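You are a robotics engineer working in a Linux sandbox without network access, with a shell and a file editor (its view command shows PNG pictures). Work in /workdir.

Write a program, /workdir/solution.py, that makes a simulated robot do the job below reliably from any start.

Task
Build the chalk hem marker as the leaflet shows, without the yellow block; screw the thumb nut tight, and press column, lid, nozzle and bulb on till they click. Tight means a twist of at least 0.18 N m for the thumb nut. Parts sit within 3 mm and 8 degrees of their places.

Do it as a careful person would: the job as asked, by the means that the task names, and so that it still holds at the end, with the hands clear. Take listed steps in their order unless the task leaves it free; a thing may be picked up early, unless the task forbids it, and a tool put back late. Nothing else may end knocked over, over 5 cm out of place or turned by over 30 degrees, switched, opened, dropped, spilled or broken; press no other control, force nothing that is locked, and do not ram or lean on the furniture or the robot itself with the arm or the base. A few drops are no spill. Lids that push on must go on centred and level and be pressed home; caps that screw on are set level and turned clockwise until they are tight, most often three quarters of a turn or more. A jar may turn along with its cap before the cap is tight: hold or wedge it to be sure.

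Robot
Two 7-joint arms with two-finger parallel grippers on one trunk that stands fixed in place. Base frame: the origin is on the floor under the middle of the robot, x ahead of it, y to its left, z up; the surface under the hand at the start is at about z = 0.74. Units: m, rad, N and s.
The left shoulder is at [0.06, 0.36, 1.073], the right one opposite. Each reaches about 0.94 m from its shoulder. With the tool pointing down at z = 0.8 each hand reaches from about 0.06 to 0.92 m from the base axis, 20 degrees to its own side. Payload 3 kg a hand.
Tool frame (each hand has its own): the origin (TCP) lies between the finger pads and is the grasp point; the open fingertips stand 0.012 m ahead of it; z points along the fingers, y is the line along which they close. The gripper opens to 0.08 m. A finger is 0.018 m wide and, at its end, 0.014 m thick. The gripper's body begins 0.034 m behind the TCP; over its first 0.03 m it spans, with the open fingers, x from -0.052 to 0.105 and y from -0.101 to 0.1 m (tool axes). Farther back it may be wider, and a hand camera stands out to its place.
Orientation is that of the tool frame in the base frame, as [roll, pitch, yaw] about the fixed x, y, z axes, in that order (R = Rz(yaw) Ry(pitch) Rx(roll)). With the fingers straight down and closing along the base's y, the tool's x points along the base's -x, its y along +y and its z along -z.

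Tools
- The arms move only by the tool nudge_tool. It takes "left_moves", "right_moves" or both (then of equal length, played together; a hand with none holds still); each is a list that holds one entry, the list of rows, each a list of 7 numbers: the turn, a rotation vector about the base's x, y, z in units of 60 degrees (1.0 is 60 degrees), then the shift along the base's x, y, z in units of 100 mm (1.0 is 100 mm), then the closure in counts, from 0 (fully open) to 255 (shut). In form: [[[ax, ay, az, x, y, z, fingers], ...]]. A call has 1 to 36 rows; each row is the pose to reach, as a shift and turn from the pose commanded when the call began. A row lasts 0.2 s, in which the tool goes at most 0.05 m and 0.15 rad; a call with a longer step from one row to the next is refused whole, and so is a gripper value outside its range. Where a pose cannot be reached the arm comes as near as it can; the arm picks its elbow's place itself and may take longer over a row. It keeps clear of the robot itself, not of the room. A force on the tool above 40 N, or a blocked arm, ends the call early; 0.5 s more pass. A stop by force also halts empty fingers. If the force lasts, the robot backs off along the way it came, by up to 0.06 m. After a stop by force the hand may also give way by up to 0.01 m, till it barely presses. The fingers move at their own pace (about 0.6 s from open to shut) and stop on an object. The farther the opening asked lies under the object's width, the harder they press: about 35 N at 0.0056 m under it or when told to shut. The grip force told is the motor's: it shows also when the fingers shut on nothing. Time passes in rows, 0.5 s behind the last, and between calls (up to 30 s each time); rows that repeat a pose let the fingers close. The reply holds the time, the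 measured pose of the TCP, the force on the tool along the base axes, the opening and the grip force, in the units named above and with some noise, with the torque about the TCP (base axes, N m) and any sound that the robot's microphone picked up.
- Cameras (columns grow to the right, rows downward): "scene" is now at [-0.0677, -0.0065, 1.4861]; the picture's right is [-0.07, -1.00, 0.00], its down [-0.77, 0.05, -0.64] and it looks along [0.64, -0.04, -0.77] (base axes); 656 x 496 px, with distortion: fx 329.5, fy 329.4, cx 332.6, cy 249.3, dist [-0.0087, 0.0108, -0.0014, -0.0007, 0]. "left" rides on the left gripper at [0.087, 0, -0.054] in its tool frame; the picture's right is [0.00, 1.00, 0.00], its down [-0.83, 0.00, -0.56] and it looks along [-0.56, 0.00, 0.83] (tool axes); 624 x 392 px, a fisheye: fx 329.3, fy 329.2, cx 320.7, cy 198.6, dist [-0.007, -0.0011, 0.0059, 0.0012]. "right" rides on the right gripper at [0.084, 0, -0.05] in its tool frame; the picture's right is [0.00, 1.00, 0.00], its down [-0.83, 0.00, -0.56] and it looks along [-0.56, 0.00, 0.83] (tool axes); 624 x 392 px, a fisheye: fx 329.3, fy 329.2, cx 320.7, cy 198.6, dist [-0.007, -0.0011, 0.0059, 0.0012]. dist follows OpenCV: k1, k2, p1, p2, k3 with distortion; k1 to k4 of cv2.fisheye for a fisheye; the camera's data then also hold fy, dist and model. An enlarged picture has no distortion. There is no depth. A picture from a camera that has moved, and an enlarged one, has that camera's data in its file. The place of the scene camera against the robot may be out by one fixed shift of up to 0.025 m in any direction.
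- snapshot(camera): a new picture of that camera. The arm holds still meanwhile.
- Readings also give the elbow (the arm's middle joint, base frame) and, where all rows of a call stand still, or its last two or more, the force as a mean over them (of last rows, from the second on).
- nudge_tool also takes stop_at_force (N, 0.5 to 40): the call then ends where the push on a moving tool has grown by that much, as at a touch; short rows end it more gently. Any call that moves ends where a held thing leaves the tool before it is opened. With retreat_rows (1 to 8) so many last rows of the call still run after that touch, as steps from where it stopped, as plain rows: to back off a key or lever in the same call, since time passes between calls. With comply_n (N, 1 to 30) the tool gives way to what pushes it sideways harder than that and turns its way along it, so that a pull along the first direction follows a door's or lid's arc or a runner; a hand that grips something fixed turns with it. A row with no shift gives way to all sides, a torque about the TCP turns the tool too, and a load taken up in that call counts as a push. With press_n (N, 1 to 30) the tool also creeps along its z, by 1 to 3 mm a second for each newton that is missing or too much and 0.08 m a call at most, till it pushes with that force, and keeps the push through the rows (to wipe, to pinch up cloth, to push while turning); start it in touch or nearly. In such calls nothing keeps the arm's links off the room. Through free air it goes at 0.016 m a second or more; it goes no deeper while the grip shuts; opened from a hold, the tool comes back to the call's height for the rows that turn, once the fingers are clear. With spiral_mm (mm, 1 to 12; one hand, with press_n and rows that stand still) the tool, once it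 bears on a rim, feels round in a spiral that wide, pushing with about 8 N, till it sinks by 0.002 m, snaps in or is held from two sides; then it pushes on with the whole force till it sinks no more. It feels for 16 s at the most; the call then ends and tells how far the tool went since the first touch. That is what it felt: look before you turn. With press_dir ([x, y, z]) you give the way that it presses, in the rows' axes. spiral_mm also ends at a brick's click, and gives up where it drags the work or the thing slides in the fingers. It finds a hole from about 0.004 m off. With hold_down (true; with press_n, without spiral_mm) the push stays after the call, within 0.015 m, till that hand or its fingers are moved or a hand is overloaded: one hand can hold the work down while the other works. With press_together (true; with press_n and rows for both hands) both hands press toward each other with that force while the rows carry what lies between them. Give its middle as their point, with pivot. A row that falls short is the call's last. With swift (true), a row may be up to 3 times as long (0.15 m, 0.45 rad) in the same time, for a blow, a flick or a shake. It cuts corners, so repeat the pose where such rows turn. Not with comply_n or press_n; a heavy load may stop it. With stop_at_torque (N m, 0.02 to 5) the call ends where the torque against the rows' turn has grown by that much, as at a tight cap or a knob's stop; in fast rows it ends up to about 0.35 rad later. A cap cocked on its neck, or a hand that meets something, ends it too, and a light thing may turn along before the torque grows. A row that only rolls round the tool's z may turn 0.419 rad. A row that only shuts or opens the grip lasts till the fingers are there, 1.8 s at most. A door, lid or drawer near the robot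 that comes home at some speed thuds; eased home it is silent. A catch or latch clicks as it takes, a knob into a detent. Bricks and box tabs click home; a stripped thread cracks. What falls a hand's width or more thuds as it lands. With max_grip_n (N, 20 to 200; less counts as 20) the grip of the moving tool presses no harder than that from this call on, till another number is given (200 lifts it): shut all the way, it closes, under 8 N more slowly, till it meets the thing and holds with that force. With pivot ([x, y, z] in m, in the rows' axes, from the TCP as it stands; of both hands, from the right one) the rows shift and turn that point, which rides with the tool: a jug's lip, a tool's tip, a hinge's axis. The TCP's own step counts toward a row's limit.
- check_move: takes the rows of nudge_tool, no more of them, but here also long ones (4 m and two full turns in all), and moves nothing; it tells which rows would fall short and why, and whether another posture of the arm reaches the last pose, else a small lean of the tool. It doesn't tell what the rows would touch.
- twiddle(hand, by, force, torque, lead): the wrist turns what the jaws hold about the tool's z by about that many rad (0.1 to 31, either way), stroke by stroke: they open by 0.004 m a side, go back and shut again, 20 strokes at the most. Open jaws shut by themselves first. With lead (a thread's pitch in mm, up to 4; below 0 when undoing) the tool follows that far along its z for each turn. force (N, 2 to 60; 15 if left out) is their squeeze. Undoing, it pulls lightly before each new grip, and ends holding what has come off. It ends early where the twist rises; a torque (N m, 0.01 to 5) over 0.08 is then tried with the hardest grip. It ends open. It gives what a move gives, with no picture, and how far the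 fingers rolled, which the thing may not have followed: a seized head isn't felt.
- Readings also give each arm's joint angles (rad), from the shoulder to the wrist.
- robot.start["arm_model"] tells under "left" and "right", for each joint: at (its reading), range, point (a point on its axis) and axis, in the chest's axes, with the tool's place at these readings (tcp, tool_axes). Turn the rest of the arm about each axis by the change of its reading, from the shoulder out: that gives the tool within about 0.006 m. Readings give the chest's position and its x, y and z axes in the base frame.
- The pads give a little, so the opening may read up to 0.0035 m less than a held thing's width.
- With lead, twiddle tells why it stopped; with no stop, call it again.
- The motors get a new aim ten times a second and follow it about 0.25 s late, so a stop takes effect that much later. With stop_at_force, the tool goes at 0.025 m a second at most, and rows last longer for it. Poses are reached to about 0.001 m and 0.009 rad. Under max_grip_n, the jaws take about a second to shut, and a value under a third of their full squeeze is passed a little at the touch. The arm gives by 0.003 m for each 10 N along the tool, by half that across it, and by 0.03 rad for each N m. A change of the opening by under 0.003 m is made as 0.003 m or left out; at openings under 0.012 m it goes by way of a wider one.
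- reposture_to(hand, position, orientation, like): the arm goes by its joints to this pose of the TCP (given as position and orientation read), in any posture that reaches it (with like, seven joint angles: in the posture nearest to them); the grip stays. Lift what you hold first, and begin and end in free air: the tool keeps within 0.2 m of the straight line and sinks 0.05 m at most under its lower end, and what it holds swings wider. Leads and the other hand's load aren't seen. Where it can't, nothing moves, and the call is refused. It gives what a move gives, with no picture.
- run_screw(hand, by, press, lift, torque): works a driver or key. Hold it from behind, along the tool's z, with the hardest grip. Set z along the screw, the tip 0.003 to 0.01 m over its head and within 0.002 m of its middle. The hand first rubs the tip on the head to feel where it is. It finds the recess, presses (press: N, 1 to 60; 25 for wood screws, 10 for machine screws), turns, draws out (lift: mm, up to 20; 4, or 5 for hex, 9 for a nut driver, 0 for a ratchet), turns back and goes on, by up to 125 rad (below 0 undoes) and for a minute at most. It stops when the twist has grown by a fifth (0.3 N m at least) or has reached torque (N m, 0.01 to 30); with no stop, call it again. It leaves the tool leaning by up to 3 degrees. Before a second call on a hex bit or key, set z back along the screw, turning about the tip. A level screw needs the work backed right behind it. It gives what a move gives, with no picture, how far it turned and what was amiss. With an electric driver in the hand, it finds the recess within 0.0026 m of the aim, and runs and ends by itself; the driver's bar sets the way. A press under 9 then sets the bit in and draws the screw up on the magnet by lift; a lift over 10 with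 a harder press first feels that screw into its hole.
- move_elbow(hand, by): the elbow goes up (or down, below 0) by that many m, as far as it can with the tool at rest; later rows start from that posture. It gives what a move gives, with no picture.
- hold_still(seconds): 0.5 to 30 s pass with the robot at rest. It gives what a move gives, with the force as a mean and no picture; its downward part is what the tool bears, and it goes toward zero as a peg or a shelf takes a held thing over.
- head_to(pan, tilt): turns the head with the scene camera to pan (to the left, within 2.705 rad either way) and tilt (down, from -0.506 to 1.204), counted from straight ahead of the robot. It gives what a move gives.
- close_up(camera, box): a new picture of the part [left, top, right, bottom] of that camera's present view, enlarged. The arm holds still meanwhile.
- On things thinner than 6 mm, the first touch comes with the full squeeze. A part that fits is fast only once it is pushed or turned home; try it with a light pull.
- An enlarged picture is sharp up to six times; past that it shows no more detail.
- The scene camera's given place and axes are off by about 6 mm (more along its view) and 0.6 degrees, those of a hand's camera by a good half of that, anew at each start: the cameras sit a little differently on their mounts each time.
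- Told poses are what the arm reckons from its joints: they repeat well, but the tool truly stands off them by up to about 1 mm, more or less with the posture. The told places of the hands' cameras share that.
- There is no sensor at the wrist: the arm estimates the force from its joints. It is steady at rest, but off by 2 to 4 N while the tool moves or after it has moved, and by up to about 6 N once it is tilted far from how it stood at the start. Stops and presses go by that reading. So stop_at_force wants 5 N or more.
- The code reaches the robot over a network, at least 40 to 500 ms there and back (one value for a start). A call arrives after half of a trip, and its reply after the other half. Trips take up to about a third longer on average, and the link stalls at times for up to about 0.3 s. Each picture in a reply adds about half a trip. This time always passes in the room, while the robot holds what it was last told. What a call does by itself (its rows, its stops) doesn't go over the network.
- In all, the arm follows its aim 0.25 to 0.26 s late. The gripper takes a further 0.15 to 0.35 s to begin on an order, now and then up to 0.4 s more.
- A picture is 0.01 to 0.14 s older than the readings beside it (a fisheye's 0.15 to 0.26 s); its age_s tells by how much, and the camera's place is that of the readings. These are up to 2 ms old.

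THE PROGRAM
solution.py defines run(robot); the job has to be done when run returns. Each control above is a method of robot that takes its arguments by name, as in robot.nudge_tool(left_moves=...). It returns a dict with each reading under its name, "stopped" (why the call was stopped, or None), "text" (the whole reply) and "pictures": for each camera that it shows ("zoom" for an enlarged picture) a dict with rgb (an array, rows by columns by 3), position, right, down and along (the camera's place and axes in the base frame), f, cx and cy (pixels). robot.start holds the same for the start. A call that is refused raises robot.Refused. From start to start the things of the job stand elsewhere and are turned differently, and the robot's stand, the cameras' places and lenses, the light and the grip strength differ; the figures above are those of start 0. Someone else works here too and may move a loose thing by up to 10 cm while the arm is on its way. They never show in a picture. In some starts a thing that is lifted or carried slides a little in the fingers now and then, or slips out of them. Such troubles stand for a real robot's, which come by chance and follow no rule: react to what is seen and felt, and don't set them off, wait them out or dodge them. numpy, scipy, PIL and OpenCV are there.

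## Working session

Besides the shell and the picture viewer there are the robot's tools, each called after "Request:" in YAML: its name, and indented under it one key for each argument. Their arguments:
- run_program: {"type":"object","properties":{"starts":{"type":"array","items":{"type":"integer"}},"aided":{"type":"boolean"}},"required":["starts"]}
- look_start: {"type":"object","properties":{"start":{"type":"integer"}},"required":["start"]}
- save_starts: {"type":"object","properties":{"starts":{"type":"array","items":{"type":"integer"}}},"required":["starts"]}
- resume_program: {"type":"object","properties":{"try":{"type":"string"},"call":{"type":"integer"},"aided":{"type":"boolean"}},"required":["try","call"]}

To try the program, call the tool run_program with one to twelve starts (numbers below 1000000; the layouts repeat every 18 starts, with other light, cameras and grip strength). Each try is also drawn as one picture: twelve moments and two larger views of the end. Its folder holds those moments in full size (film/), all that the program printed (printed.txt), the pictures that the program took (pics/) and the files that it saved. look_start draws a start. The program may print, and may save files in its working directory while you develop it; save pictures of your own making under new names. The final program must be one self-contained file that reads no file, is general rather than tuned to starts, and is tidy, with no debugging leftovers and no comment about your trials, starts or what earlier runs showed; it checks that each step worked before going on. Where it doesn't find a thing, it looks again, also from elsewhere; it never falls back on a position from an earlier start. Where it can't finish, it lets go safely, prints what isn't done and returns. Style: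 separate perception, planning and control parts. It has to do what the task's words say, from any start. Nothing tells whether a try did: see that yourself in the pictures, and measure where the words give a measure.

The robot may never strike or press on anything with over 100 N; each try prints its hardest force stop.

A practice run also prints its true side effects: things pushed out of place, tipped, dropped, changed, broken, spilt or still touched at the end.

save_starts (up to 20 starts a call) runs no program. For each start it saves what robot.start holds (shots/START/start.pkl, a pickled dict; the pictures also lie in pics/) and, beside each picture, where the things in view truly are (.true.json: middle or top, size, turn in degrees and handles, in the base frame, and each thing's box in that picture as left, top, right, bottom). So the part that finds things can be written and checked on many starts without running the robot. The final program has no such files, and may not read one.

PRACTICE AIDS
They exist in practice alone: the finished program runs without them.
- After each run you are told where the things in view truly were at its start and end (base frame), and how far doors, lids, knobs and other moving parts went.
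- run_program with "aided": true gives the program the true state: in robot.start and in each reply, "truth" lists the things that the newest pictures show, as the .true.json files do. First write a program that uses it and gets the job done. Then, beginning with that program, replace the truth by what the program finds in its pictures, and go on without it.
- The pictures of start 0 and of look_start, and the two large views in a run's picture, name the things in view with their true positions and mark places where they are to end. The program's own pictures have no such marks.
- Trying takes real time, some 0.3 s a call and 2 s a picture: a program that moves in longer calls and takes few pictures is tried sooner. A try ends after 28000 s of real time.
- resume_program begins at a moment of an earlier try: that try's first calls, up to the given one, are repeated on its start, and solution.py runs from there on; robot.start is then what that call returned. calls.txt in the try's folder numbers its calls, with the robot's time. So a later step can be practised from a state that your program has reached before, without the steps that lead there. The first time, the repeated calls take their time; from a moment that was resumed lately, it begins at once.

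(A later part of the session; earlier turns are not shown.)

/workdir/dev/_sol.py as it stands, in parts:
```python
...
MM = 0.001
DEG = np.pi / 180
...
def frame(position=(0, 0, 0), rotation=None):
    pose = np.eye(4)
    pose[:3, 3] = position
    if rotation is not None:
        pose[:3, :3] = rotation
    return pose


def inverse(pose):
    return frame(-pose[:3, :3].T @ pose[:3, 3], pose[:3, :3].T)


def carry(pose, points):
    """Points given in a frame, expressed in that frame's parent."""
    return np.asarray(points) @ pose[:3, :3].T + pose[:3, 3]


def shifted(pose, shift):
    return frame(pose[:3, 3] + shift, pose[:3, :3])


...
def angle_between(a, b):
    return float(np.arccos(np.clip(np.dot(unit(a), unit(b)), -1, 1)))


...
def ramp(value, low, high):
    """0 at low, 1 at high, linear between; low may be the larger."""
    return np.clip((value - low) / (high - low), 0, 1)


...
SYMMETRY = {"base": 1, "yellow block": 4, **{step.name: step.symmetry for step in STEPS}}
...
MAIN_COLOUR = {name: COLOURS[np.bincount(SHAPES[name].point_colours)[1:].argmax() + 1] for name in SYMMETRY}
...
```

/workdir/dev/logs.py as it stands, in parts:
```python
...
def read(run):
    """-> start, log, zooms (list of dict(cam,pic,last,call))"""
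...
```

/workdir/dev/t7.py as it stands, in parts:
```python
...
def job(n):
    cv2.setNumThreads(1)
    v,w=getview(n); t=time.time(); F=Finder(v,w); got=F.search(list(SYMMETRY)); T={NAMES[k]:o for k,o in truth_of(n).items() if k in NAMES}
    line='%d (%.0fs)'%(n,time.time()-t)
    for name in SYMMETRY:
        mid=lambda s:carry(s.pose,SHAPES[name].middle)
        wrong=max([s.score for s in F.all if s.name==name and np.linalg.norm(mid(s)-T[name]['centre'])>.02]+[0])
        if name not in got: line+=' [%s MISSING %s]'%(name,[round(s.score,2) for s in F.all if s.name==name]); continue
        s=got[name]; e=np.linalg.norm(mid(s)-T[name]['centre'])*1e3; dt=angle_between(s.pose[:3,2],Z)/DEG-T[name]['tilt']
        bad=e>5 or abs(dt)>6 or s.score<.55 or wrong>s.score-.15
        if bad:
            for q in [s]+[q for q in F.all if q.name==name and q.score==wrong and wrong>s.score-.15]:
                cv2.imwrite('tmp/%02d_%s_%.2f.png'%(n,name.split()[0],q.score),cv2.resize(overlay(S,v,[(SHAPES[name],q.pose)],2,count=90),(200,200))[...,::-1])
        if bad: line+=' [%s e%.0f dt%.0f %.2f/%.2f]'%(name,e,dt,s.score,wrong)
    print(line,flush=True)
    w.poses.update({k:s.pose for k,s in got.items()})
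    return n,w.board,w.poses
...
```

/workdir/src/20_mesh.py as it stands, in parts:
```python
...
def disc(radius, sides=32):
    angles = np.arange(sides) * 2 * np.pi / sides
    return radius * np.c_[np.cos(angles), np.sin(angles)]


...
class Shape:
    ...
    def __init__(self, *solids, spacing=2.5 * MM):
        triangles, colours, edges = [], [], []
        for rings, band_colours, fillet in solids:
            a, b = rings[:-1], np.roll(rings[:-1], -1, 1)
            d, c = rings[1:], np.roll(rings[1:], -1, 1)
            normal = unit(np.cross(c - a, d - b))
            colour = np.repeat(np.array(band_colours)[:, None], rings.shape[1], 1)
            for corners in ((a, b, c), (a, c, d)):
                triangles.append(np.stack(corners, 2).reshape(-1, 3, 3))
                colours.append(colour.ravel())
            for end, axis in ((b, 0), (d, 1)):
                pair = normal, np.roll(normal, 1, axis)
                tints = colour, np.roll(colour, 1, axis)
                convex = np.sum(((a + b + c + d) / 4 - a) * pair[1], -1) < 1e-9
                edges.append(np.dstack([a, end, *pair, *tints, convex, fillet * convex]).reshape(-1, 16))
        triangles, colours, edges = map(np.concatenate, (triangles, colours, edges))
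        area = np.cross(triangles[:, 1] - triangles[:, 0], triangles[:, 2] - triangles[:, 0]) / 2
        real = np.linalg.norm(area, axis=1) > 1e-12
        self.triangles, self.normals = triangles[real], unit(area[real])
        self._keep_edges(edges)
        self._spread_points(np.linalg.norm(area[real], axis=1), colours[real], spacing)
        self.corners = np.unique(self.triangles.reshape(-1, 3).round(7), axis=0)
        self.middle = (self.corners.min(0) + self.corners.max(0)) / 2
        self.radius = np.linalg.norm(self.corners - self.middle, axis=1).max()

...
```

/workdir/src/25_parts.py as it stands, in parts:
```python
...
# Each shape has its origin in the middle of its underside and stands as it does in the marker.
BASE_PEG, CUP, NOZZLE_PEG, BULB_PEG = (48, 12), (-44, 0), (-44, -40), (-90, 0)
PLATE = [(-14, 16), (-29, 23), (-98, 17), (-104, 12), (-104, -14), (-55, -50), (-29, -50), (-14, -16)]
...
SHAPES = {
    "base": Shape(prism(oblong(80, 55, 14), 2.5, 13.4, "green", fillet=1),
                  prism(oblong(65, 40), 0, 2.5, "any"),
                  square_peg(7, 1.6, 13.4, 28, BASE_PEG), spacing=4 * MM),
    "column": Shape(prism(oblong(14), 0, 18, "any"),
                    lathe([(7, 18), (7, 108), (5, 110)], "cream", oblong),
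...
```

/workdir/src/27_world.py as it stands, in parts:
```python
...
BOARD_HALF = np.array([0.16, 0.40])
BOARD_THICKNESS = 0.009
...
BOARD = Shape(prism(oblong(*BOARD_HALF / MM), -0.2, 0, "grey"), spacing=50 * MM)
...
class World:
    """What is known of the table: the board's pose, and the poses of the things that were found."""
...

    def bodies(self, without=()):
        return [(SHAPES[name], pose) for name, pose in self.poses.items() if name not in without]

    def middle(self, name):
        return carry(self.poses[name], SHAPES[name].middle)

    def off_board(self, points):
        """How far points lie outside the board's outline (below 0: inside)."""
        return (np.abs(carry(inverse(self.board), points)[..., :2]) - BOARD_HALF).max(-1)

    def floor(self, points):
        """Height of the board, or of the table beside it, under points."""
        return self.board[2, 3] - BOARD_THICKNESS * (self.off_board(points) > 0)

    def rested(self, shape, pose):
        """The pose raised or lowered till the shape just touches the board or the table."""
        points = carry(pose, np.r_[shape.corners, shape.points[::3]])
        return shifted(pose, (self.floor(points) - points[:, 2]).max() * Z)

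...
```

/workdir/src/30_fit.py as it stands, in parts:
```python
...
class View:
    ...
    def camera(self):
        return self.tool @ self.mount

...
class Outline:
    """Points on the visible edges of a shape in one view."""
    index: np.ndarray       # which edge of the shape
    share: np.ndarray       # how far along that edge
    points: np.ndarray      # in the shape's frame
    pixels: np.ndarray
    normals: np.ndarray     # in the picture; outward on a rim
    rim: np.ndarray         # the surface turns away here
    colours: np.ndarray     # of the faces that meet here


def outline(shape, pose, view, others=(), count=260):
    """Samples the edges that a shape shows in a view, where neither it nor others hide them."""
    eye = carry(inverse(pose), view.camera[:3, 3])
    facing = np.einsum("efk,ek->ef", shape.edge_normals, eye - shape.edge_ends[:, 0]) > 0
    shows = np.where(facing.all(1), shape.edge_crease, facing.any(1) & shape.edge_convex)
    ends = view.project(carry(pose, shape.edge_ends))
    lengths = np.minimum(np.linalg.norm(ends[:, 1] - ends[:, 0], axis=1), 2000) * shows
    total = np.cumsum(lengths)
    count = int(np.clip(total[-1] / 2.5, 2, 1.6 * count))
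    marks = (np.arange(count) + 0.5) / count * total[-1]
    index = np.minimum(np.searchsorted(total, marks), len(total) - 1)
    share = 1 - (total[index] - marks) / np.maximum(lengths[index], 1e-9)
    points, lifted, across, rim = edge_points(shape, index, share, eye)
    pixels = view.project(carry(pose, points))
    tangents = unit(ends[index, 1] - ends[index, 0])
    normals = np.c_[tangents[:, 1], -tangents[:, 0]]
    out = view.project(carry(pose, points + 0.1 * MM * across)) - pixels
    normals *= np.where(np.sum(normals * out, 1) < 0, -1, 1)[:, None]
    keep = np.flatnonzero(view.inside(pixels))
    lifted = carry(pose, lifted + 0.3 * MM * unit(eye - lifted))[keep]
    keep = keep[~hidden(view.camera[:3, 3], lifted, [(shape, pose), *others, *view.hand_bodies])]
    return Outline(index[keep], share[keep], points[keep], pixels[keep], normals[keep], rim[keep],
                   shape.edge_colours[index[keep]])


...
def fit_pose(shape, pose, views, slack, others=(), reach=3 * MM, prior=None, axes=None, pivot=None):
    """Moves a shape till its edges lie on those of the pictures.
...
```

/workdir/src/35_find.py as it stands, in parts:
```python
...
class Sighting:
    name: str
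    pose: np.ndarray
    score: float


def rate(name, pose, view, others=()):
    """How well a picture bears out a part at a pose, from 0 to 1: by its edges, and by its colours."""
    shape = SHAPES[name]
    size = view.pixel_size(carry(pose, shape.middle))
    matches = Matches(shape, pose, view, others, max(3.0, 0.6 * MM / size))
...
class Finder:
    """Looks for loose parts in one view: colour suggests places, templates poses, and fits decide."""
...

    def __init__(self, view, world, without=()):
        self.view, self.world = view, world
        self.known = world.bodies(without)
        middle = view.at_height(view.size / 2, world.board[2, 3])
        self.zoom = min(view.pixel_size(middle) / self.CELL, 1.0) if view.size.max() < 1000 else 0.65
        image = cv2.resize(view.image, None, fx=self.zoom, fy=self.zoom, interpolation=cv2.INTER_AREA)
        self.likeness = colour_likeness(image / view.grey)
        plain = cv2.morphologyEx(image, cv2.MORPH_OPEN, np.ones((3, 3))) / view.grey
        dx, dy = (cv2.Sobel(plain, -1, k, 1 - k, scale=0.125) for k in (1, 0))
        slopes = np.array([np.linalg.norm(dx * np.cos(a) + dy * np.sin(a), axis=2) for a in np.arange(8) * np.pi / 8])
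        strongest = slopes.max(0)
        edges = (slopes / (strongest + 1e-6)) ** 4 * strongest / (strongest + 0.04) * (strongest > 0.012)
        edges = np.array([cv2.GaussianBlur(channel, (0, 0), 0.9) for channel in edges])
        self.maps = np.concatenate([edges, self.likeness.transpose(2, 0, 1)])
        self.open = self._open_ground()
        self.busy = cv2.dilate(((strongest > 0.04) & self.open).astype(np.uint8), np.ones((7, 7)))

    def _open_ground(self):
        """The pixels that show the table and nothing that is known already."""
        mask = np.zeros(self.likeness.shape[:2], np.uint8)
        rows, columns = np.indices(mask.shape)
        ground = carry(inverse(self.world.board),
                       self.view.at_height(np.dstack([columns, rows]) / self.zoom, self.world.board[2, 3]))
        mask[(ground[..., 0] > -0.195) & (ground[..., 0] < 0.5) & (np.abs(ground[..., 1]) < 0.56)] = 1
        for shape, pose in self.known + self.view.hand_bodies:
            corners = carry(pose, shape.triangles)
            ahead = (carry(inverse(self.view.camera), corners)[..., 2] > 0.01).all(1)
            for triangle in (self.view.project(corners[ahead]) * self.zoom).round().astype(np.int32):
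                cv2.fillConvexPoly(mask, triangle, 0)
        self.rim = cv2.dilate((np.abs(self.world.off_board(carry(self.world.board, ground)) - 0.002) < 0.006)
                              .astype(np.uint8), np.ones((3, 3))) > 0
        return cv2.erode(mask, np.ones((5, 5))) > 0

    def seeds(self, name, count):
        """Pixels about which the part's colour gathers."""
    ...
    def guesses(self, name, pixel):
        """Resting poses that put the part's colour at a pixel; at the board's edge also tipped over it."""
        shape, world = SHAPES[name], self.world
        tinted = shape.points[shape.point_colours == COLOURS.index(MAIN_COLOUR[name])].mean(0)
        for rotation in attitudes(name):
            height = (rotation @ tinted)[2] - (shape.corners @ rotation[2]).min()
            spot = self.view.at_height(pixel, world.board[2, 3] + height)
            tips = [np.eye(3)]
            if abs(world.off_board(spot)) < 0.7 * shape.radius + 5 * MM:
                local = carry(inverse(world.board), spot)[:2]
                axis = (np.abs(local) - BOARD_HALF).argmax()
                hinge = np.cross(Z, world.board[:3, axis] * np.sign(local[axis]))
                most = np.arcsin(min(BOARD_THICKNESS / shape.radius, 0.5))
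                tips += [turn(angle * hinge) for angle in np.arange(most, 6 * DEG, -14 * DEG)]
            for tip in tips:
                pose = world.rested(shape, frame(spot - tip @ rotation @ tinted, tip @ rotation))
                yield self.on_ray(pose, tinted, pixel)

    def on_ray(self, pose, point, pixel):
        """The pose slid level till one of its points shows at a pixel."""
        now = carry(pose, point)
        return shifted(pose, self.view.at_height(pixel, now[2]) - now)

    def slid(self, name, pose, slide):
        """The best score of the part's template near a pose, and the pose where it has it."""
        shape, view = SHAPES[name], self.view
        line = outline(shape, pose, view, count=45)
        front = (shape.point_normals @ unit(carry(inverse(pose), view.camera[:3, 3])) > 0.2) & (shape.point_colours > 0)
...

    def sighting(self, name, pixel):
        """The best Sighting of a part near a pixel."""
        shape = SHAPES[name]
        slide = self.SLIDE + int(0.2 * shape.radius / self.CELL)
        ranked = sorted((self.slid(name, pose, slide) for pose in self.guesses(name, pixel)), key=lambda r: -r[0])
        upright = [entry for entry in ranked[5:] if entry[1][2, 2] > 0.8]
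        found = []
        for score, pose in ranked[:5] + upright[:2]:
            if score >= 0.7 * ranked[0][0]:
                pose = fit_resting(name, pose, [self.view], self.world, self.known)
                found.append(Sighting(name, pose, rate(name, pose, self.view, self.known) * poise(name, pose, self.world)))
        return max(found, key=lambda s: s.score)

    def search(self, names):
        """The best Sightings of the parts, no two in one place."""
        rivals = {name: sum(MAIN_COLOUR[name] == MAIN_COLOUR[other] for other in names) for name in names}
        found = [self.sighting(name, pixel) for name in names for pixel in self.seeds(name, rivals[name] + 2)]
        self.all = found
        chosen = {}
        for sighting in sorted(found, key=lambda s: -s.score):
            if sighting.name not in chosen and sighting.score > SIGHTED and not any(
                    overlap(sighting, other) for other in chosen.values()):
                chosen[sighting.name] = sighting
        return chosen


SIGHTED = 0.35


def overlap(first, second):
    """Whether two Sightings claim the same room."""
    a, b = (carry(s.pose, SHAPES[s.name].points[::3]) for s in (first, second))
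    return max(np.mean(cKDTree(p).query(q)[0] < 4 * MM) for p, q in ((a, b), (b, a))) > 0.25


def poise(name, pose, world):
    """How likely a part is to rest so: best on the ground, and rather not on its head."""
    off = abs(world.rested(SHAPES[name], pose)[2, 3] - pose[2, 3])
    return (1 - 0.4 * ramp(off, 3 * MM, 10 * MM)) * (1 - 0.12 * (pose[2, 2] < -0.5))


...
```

View /workdir/dev/a.png

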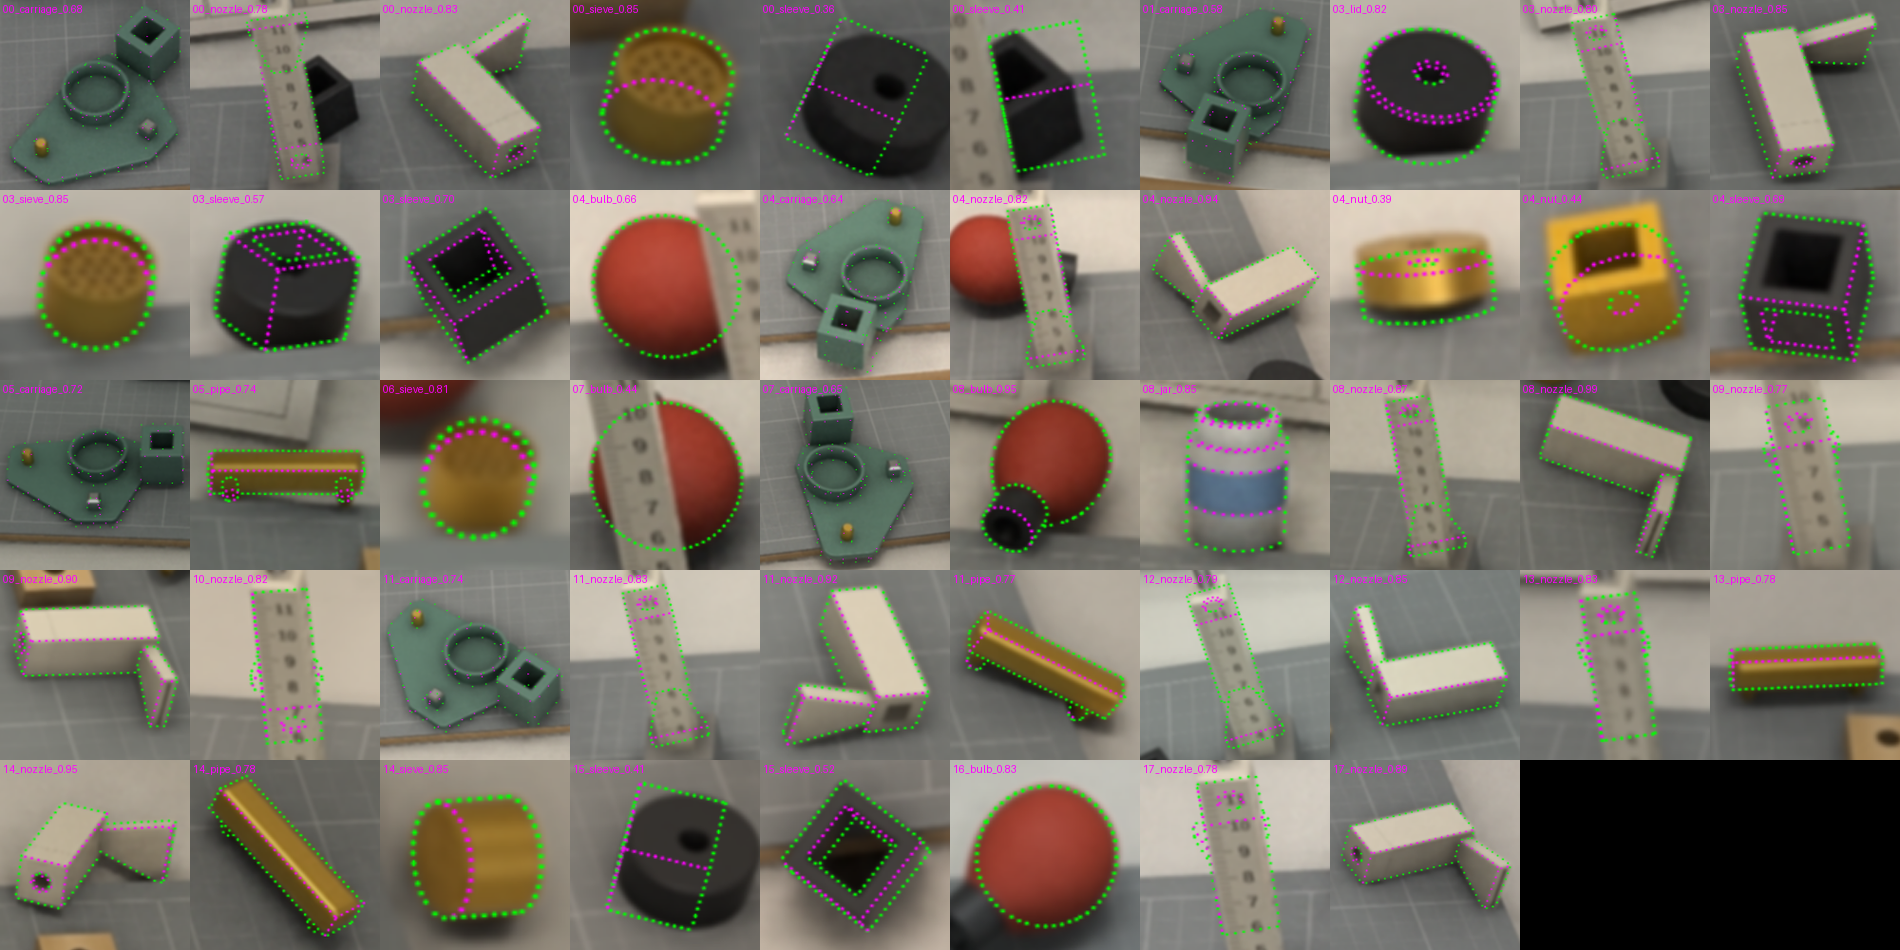

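```bash
cd /workdir && python3 - <<'EOF'
p='/workdir/src/27_world.py'; s=open(p).read()
a=s.index('    def rested')
s=s[:a]+'''    def over_ground(self, points):
        """Distance of points from the table, the board and the base plate (below 0: inside)."""
        slabs = [(self.board, BOARD_HALF)]
        if "base" in self.poses:
            slabs.append((shifted(self.poses["base"], BASE_TOP * MM * Z), BASE_HALF))
        distance = points[..., 2] - (self.board[2, 3] - BOARD_THICKNESS)
        for top, half in slabs:
            local = carry(inverse(top), points)
            beside, above = (np.abs(local[..., :2]) - half).max(-1), local[..., 2]
            outside = np.hypot(np.maximum(beside, 0), np.maximum(above, 0))
            distance = np.minimum(distance, outside + np.minimum(np.maximum(beside, above), 0))
        return distance

    def rested(self, shape, pose):
        """The pose raised or lowered till the shape just touches the board or the table."""
        points = carry(pose, shape.probes)
        return shifted(pose, (self.floor(points) - points[:, 2]).max() * Z)

    def without(self, names):
        """A copy that knows nothing of these things."""
        world = World(self.board)
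        world.poses = {name: pose for name, pose in self.poses.items() if name not in names}
        return world

    def move(self, motion):
        self.board = motion @ self.board
        self.poses = {name: motion @ pose for name, pose in self.poses.items()}


'''
s=s.replace('''    def bodies(self, without=()):
        return [(SHAPES[name], pose) for name, pose in self.poses.items() if name not in without]
''','''    def bodies(self, without=()):
        return [(SHAPES[name], pose) for name, pose in self.poses.items() if name not in without]

    def screens(self, without=()):
        """All that can hide something from a camera."""
        return self.bodies(without) + [(BOARD, shifted(self.board, -MM * Z))]
''')
open(p,'w').write(s)
p='/workdir/src/25_parts.py'; s=open(p).read()
s=s.replace('BASE_PEG, CUP,','BASE_HALF, BASE_TOP = np.array([0.08, 0.055]), 13.4\nBASE_PEG, CUP,'); open(p,'w').write(s)
p='/workdir/src/20_mesh.py'; s=open(p).read()
s=s.replace('''        self.middle = (self''','''        self.probes = np.r_[self.corners, self.points[::len(self.points) // 300 + 1]]
        self.middle = (self'''); open(p,'w').write(s)
p='/workdir/src/30_fit.py'; s=open(p).read()
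s=s.replace('''    colours: np.ndarray     # of the faces that meet here
''','''    colours: np.ndarray     # of the faces that meet here
    length: float           # of all that shows, in pixels
''').replace("shape.edge_colours[index[keep]])","shape.edge_colours[index[keep]], total[-1] * len(keep) / count)"); open(p,'w').write(s)

p='/workdir/src/35_find.py'; s=open(p).read()
s=s.replace('''    pose: np.ndarray
    score: float

''','''    pose: np.ndarray
    score: float

    @property
    def middle(self):
        return carry(self.pose, SHAPES[self.name].middle)

''')
s=s.replace('''    def __init__(self, view, world, without=()):
        self.view, self.world = view, world
        self.known = world.bodies(without)
''','''    def __init__(self, view, world):
        self.view, self.world = view, world
        self.known = world.screens()
''').replace("for shape, pose in self.known + self.view.hand_bodies:","for shape, pose in self.world.bodies() + self.view.hand_bodies:")
a=s.index('            for tip in tips:'); b=s.index('    def on_ray')
s=s[:a]+'''            for tip in tips:
                yield frame(spot - tip @ rotation @ tinted, tip @ rotation)

    def grounded(self, name, pose):
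        """The pose moved along the line of sight to where the part rests best, and how well it does."""
        ray = carry(pose, SHAPES[name].middle) - self.view.camera[:3, 3]
        lowest = carry(pose, SHAPES[name].corners)[:, 2].min() - self.world.board[2, 3]
        levels = np.r_[0, np.linspace(-BOARD_THICKNESS, 0, 4)[:-1], BASE_TOP * MM]
        poses = [shifted(pose, (level - lowest) * ray / min(ray[2], -0.02)) for level in levels]
        poises = poise(name, poses, self.world)
        return poses[poises.argmax()], poises.max()

'''+s[b:]
a=s.index('    def sighting('); b=s.index('def overlap')
s=s[:a]+'''    def sighting(self, name, pixel):
        """The best Sighting of a part near a pixel."""
        shape, ranked = SHAPES[name], []
        slide = self.SLIDE + int(0.2 * shape.radius / self.CELL)
        for pose in self.guesses(name, pixel):
            score, pose = self.slid(name, pose, slide)
            ranked.append((score * usual(name, pose), pose))
        ranked = sorted(ranked, key=lambda entry: -entry[0])[:30]
        ranked = [(score, *self.grounded(name, pose)) for score, pose in ranked]
        ranked.sort(key=lambda entry: -entry[0] * entry[2])
        tried, found = [], []
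        for score, pose, _ in ranked:
            if len(tried) == 6 or (tried and score < 0.6 * ranked[0][0]):
                break
            if sum(angle_between(pose[:3, 2], other[:3, 2]) < 35 * DEG for other in tried) < (3 if found else 1):
                tried.append(pose)
                pose = fit_resting(name, pose, [self.view], self.world)
                score = rate(name, pose, self.view, self.known) * usual(name, pose) * poise(name, [pose], self.world)[0]
                found.append((score * outline(shape, pose, self.view, self.known).length ** 0.2, Sighting(name, pose, score)))
        return max(found, key=lambda entry: entry[0])[1]

    def search(self, names):
        """The best Sightings of the parts, no two in one place."""
        found = []
        for name in names:
            rivals = sum(MAIN_COLOUR[name] == MAIN_COLOUR[other] for other in SYMMETRY if other not in self.world.poses)
            found += [self.sighting(name, pixel) for pixel in self.seeds(name, rivals + 2)]
        ALL.extend(found)
        chosen = {}
        for sighting in sorted(found, key=lambda s: -s.score):
            if sighting.name not in chosen and sighting.score > SIGHTED and not any(
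                    overlap(sighting, other) for other in chosen.values()):
                chosen[sighting.name] = sighting
        return chosen


SIGHTED = 0.35
ALL = []


def find_parts(view, world, names):
    """Adds those of the parts that a view shows to the world: the large ones first, as they hide others."""
    sightings = {}
    large = [[name] for name in ("base", "column", "carriage") if name in names]
    for group in large + [[name for name in names if [name] not in large]]:
        for name, sighting in (Finder(view, world).search(group) if group else {}).items():
            world.poses[name], sightings[name] = sighting.pose, sighting
    return sightings


'''+s[b:]
a=s.index('def poise')
s=s[:a]+'''def usual(name, pose):
    """A little less than 1 for a pose in which such a part is seldom found."""
    if name in ("nozzle", "bulb"):
        return 1.0 if abs(pose[2, 2]) < 0.5 or pose[2, 2] > 0.97 else 0.85
    return 1.0 if pose[2, 2] > 0.75 else 0.85


def poise(name, poses, world):
    """How well a part would rest at each pose, from 0.4 to 1: on the ground, and with its weight held."""
    shape, poses = SHAPES[name], np.array(poses)
    points = shape.probes @ poses[:, :3, :3].transpose(0, 2, 1)
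    distances = world.over_ground(points + poses[:, None, :3, 3])
    gaps = distances.min(1)
    touching = distances < np.maximum(gaps, 0)[:, None] + 1.5 * MM
    arms = (points - (poses[:, :3, :3] @ shape.points.mean(0))[:, None])[..., :2] @ disc(1, 8).T
    overhang = -np.where(touching[..., None], arms, -1).max(1).min(1)
    return (1 - 0.4 * ramp(np.abs(gaps), 1 * MM, 6 * MM)) * (1 - 0.3 * ramp(overhang, 1.5 * MM, 6 * MM))


def fit_resting(name, pose, views, world, reach=3 * MM):
    """Fits a loose part near a pose; away from the board's edge it keeps close to that pose's lean."""
    shape = SHAPES[name]
    at_edge = abs(world.off_board(carry(pose, shape.middle))) < shape.radius
    tip = 8 * DEG if at_edge else 2 * DEG
    slack = [5 * MM, 5 * MM, 1.5 * MM if at_edge else 0.8 * MM, tip, tip, 12 * DEG]
    return fit_pose(shape, pose, views, slack, world.screens([name]), reach).pose


'''
open(p,'w').write(s)
s=open('dev/t7.py').read()
s=s.replace("F=Finder(v,w); got=F.search(list(SYMMETRY));","ALL.clear(); got=find_parts(v,w,list(SYMMETRY));").replace('F.all','ALL').replace("e>5 or abs(dt)>6","e>(6 if name!='carriage' else 12) or abs(dt)>8")
open('dev/t7.py','w').write(s)
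EOF
cd dev; export OMP_NUM_THREADS=1 OPENBLAS_NUM_THREADS=1; python3 t7.py | sort -n
```

```text
0 (12s) [sieve e1 dt0 0.84/0.70]
1 (12s) [sieve e1 dt0 0.82/0.67]
2 (11s)
3 (12s) [sieve e2 dt2 0.81/0.70]
4 (10s) [nut e6 dt-12 0.39/0.59] [sieve e2 dt0 0.81/0.66]
5 (11s) [sieve e2 dt0 0.79/0.65] [pipe e8 dt-11 0.71/0.34]
6 (11s) [sieve e2 dt0 0.77/0.68]
7 (12s) [pipe e6 dt155 0.51/0.33]
8 (10s) [sieve e1 dt0 0.84/0.74]
9 (10s) [sieve e3 dt1 0.81/0.68]
10 (12s)
11 (11s) [sieve e2 dt0 0.80/0.70] [pipe e10 dt79 0.57/0.36]
12 (11s) [pipe e2 dt9 0.77/0.34]
13 (10s) [sieve e3 dt0 0.83/0.74] [pipe e2 dt8 0.71/0.33]
14 (12s) [sieve e6 dt-0 0.72/0.67]
15 (11s) [sleeve e1 dt5 0.41/0.46]
16 (10s) [sieve e3 dt0 0.78/0.69]
17 (12s)
```

```bash
cd /workdir && wc -l src/*.py dev/*.py && cat build.sh && cat src/00_head.py src/10_frames.py src/20_mesh.py
```

```text
    24 src/00_head.py
    62 src/10_frames.py
   101 src/20_mesh.py
    72 src/25_parts.py
    71 src/27_world.py
    76 src/28_steps.py
   239 src/30_fit.py
   347 src/35_find.py
   145 src/50_arm.py
    90 src/55_route.py
   246 src/60_grasp.py
   120 src/70_control.py
   992 dev/_sol.py
    61 dev/bundle.py
    64 dev/bundle2.py
     6 dev/fake.py
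    63 dev/lib0.py
    23 dev/logs.py
    15 dev/mont.py
    51 dev/pm.py
     7 dev/sv.py
    23 dev/t1.py
    14 dev/t2.py
    16 dev/t3.py
    25 dev/t4.py
    34 dev/t5.py
    14 dev/t6.py
    31 dev/t7.py
    24 dev/tail.py
    31 dev/tools.py
    37 dev/x_gather.py
  3124 total
#!/bin/bash
# build.sh [extra files...] -> solution.py  (no args: final)
cd /workdir; cat src/*.py "$@" > solution.py; python3 -c "import ast;ast.parse(open('solution.py').read())"
"""Builds the chalk hem marker with two arms.

The file has five parts: geometry (frames and the shapes of all things),
perception (finding those shapes in pictures), planning (reach, clearance,
grasps and views), control (moving the arms) and the job itself.
Lengths are in metres, except in the tables of shapes, which are in mm.
"""
import copy
import functools
import itertools
from dataclasses import dataclass, field

import cv2
import numpy as np
from scipy.optimize import least_squares
from scipy.spatial import ConvexHull, cKDTree
from scipy.spatial.transform import Rotation

MM = 0.001
DEG = np.pi / 180
HANDS = ("left", "right")
X, Y, Z = np.eye(3)


# =============================================================================
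# Geometry: frames
# =============================================================================

def unit(v):
    return v / np.maximum(np.linalg.norm(v, axis=-1, keepdims=True), 1e-12)


def turn(vector):
    """Rotation matrix of a rotation vector."""
    return Rotation.from_rotvec(vector).as_matrix()


def turn_vector(matrix):
    return Rotation.from_matrix(matrix).as_rotvec()


def swing(a, b):
    """The shortest rotation that takes direction a to direction b."""
    axis = np.cross(a, b)
    return turn(unit(axis) * np.arctan2(np.linalg.norm(axis), np.dot(a, b)))


def frame(position=(0, 0, 0), rotation=None):
    pose = np.eye(4)
    pose[:3, 3] = position
    if rotation is not None:
        pose[:3, :3] = rotation
    return pose


def inverse(pose):
    return frame(-pose[:3, :3].T @ pose[:3, 3], pose[:3, :3].T)


def carry(pose, points):
    """Points given in a frame, expressed in that frame's parent."""
    return np.asarray(points) @ pose[:3, :3].T + pose[:3, 3]


def shifted(pose, shift):
    return frame(pose[:3, 3] + shift, pose[:3, :3])


def turned(pose, rotation, about):
    """The pose after a rotation about a point, both in the parent frame."""
    return frame(about + rotation @ (pose[:3, 3] - about), rotation @ pose[:3, :3])


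def angle_between(a, b):
    return float(np.arccos(np.clip(np.dot(unit(a), unit(b)), -1, 1)))


def heading(pose):
    return float(np.arctan2(pose[1, 0], pose[0, 0]))


def ramp(value, low, high):
    """0 at low, 1 at high, linear between; low may be the larger."""
    return np.clip((value - low) / (high - low), 0, 1)


# =============================================================================
# Geometry: shapes
# =============================================================================

COLOURS = ("any", "red", "blue", "brass", "green", "black", "cream", "white", "wood", "grey")


def disc(radius, sides=32):
    angles = np.arange(sides) * 2 * np.pi / sides
    return radius * np.c_[np.cos(angles), np.sin(angles)]


def oblong(half_x, half_y=None, corner=0.0):
    half_y = half_x if half_y is None else half_y
    signs = np.array([[1, 1], [-1, 1], [-1, -1], [1, -1]])
    if not corner:
        return signs * [half_x, half_y]
    arcs = disc(corner, 20)
    return np.array([sign * [half_x - corner, half_y - corner] + arcs[(5 * k + j) % 20]
                     for k, sign in enumerate(signs) for j in range(6)])


def loft(sections, colour, at=(0, 0), fillet=0.0, hollow=False):
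    """A solid through (outline, height) sections, given from below, outside first.

    A hollow solid closes back onto its first section, any other gets two caps.
    colour is one name, or one for each band between sections.
    """
    rings = [np.c_[np.asarray(outline, float) + at, np.full(len(outline), z)]
             for outline, z in sections]
    colours = [colour] * (len(rings) - 1) if isinstance(colour, str) else list(colour)
    if hollow:
        rings, colours = rings + rings[:1], colours + colours[:1]
    else:
        caps = [np.tile(ring.mean(0), (len(ring), 1)) for ring in (rings[0], rings[-1])]
        rings, colours = caps[:1] + rings + caps[1:], colours[:1] + colours + colours[-1:]
    return np.array(rings) * MM, [COLOURS.index(c) for c in colours], fillet * MM


def lathe(profile, colour, outline=disc, **options):
    """A loft whose sections are one outline at the (size, height) pairs of a profile."""
    return loft([(outline(size), z) for size, z in profile], colour, **options)


def prism(outline, bottom, top, colour, **options):
    return loft([(outline, bottom), (outline, top)], colour, **options)


class Shape:
    """A union of lofts, as triangles, as edges that a camera can see, and as surface points."""

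    def __init__(self, *solids, spacing=2.5 * MM):
        triangles, colours, edges = [], [], []
        for rings, band_colours, fillet in solids:
            a, b = rings[:-1], np.roll(rings[:-1], -1, 1)
            d, c = rings[1:], np.roll(rings[1:], -1, 1)
            normal = unit(np.cross(c - a, d - b))
            colour = np.repeat(np.array(band_colours)[:, None], rings.shape[1], 1)
            for corners in ((a, b, c), (a, c, d)):
                triangles.append(np.stack(corners, 2).reshape(-1, 3, 3))
                colours.append(colour.ravel())
            for end, axis in ((b, 0), (d, 1)):
                pair = normal, np.roll(normal, 1, axis)
                tints = colour, np.roll(colour, 1, axis)
                convex = np.sum(((a + b + c + d) / 4 - a) * pair[1], -1) < 1e-9
                edges.append(np.dstack([a, end, *pair, *tints, convex, fillet * convex]).reshape(-1, 16))
        triangles, colours, edges = map(np.concatenate, (triangles, colours, edges))
        area = np.cross(triangles[:, 1] - triangles[:, 0], triangles[:, 2] - triangles[:, 0]) / 2
        real = np.linalg.norm(area, axis=1) > 1e-12
        self.triangles, self.normals = triangles[real], unit(area[real])
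        self._keep_edges(edges)
        self._spread_points(np.linalg.norm(area[real], axis=1), colours[real], spacing)
        self.corners = np.unique(self.triangles.reshape(-1, 3).round(7), axis=0)
        self.probes = np.r_[self.corners, self.points[::len(self.points) // 300 + 1]]
        self.middle = (self.corners.min(0) + self.corners.max(0)) / 2
        self.radius = np.linalg.norm(self.corners - self.middle, axis=1).max()

    def _keep_edges(self, edges):
        bend = np.sum(edges[:, 6:9] * edges[:, 9:12], 1)
        painted = edges[:, 12] != edges[:, 13]
        long = np.linalg.norm(edges[:, :3] - edges[:, 3:6], axis=1) > 1e-6
        keep = long & (painted | (bend < 0.9999))
        edges = edges[keep]
        self.edge_ends = edges[:, :6].reshape(-1, 2, 3)
        self.edge_normals = edges[:, 6:12].reshape(-1, 2, 3)
        self.edge_colours = edges[:, 12:14].astype(int)
        self.edge_convex = edges[:, 14] > 0
        self.edge_fillet = edges[:, 15]
        self.edge_crease = (painted | (bend < np.cos(35 * DEG)))[keep]

    def _spread_points(self, areas, colours, spacing):
        count = int(areas.sum() / spacing ** 2) + 1
        steps = np.arange(count)
        face = np.searchsorted(np.cumsum(areas), (steps + 0.5) / count * areas.sum())
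        share = (steps[:, None] * [0.7548776662, 0.5698402910] + 0.5) % 1
        share = np.where(share.sum(1, keepdims=True) > 1, 1 - share, share)
        a, b, c = self.triangles[face].transpose(1, 0, 2)
        self.points = a + share[:, :1] * (b - a) + share[:, 1:] * (c - a)
        self.point_normals, self.point_colours = self.normals[face], colours[face]
```

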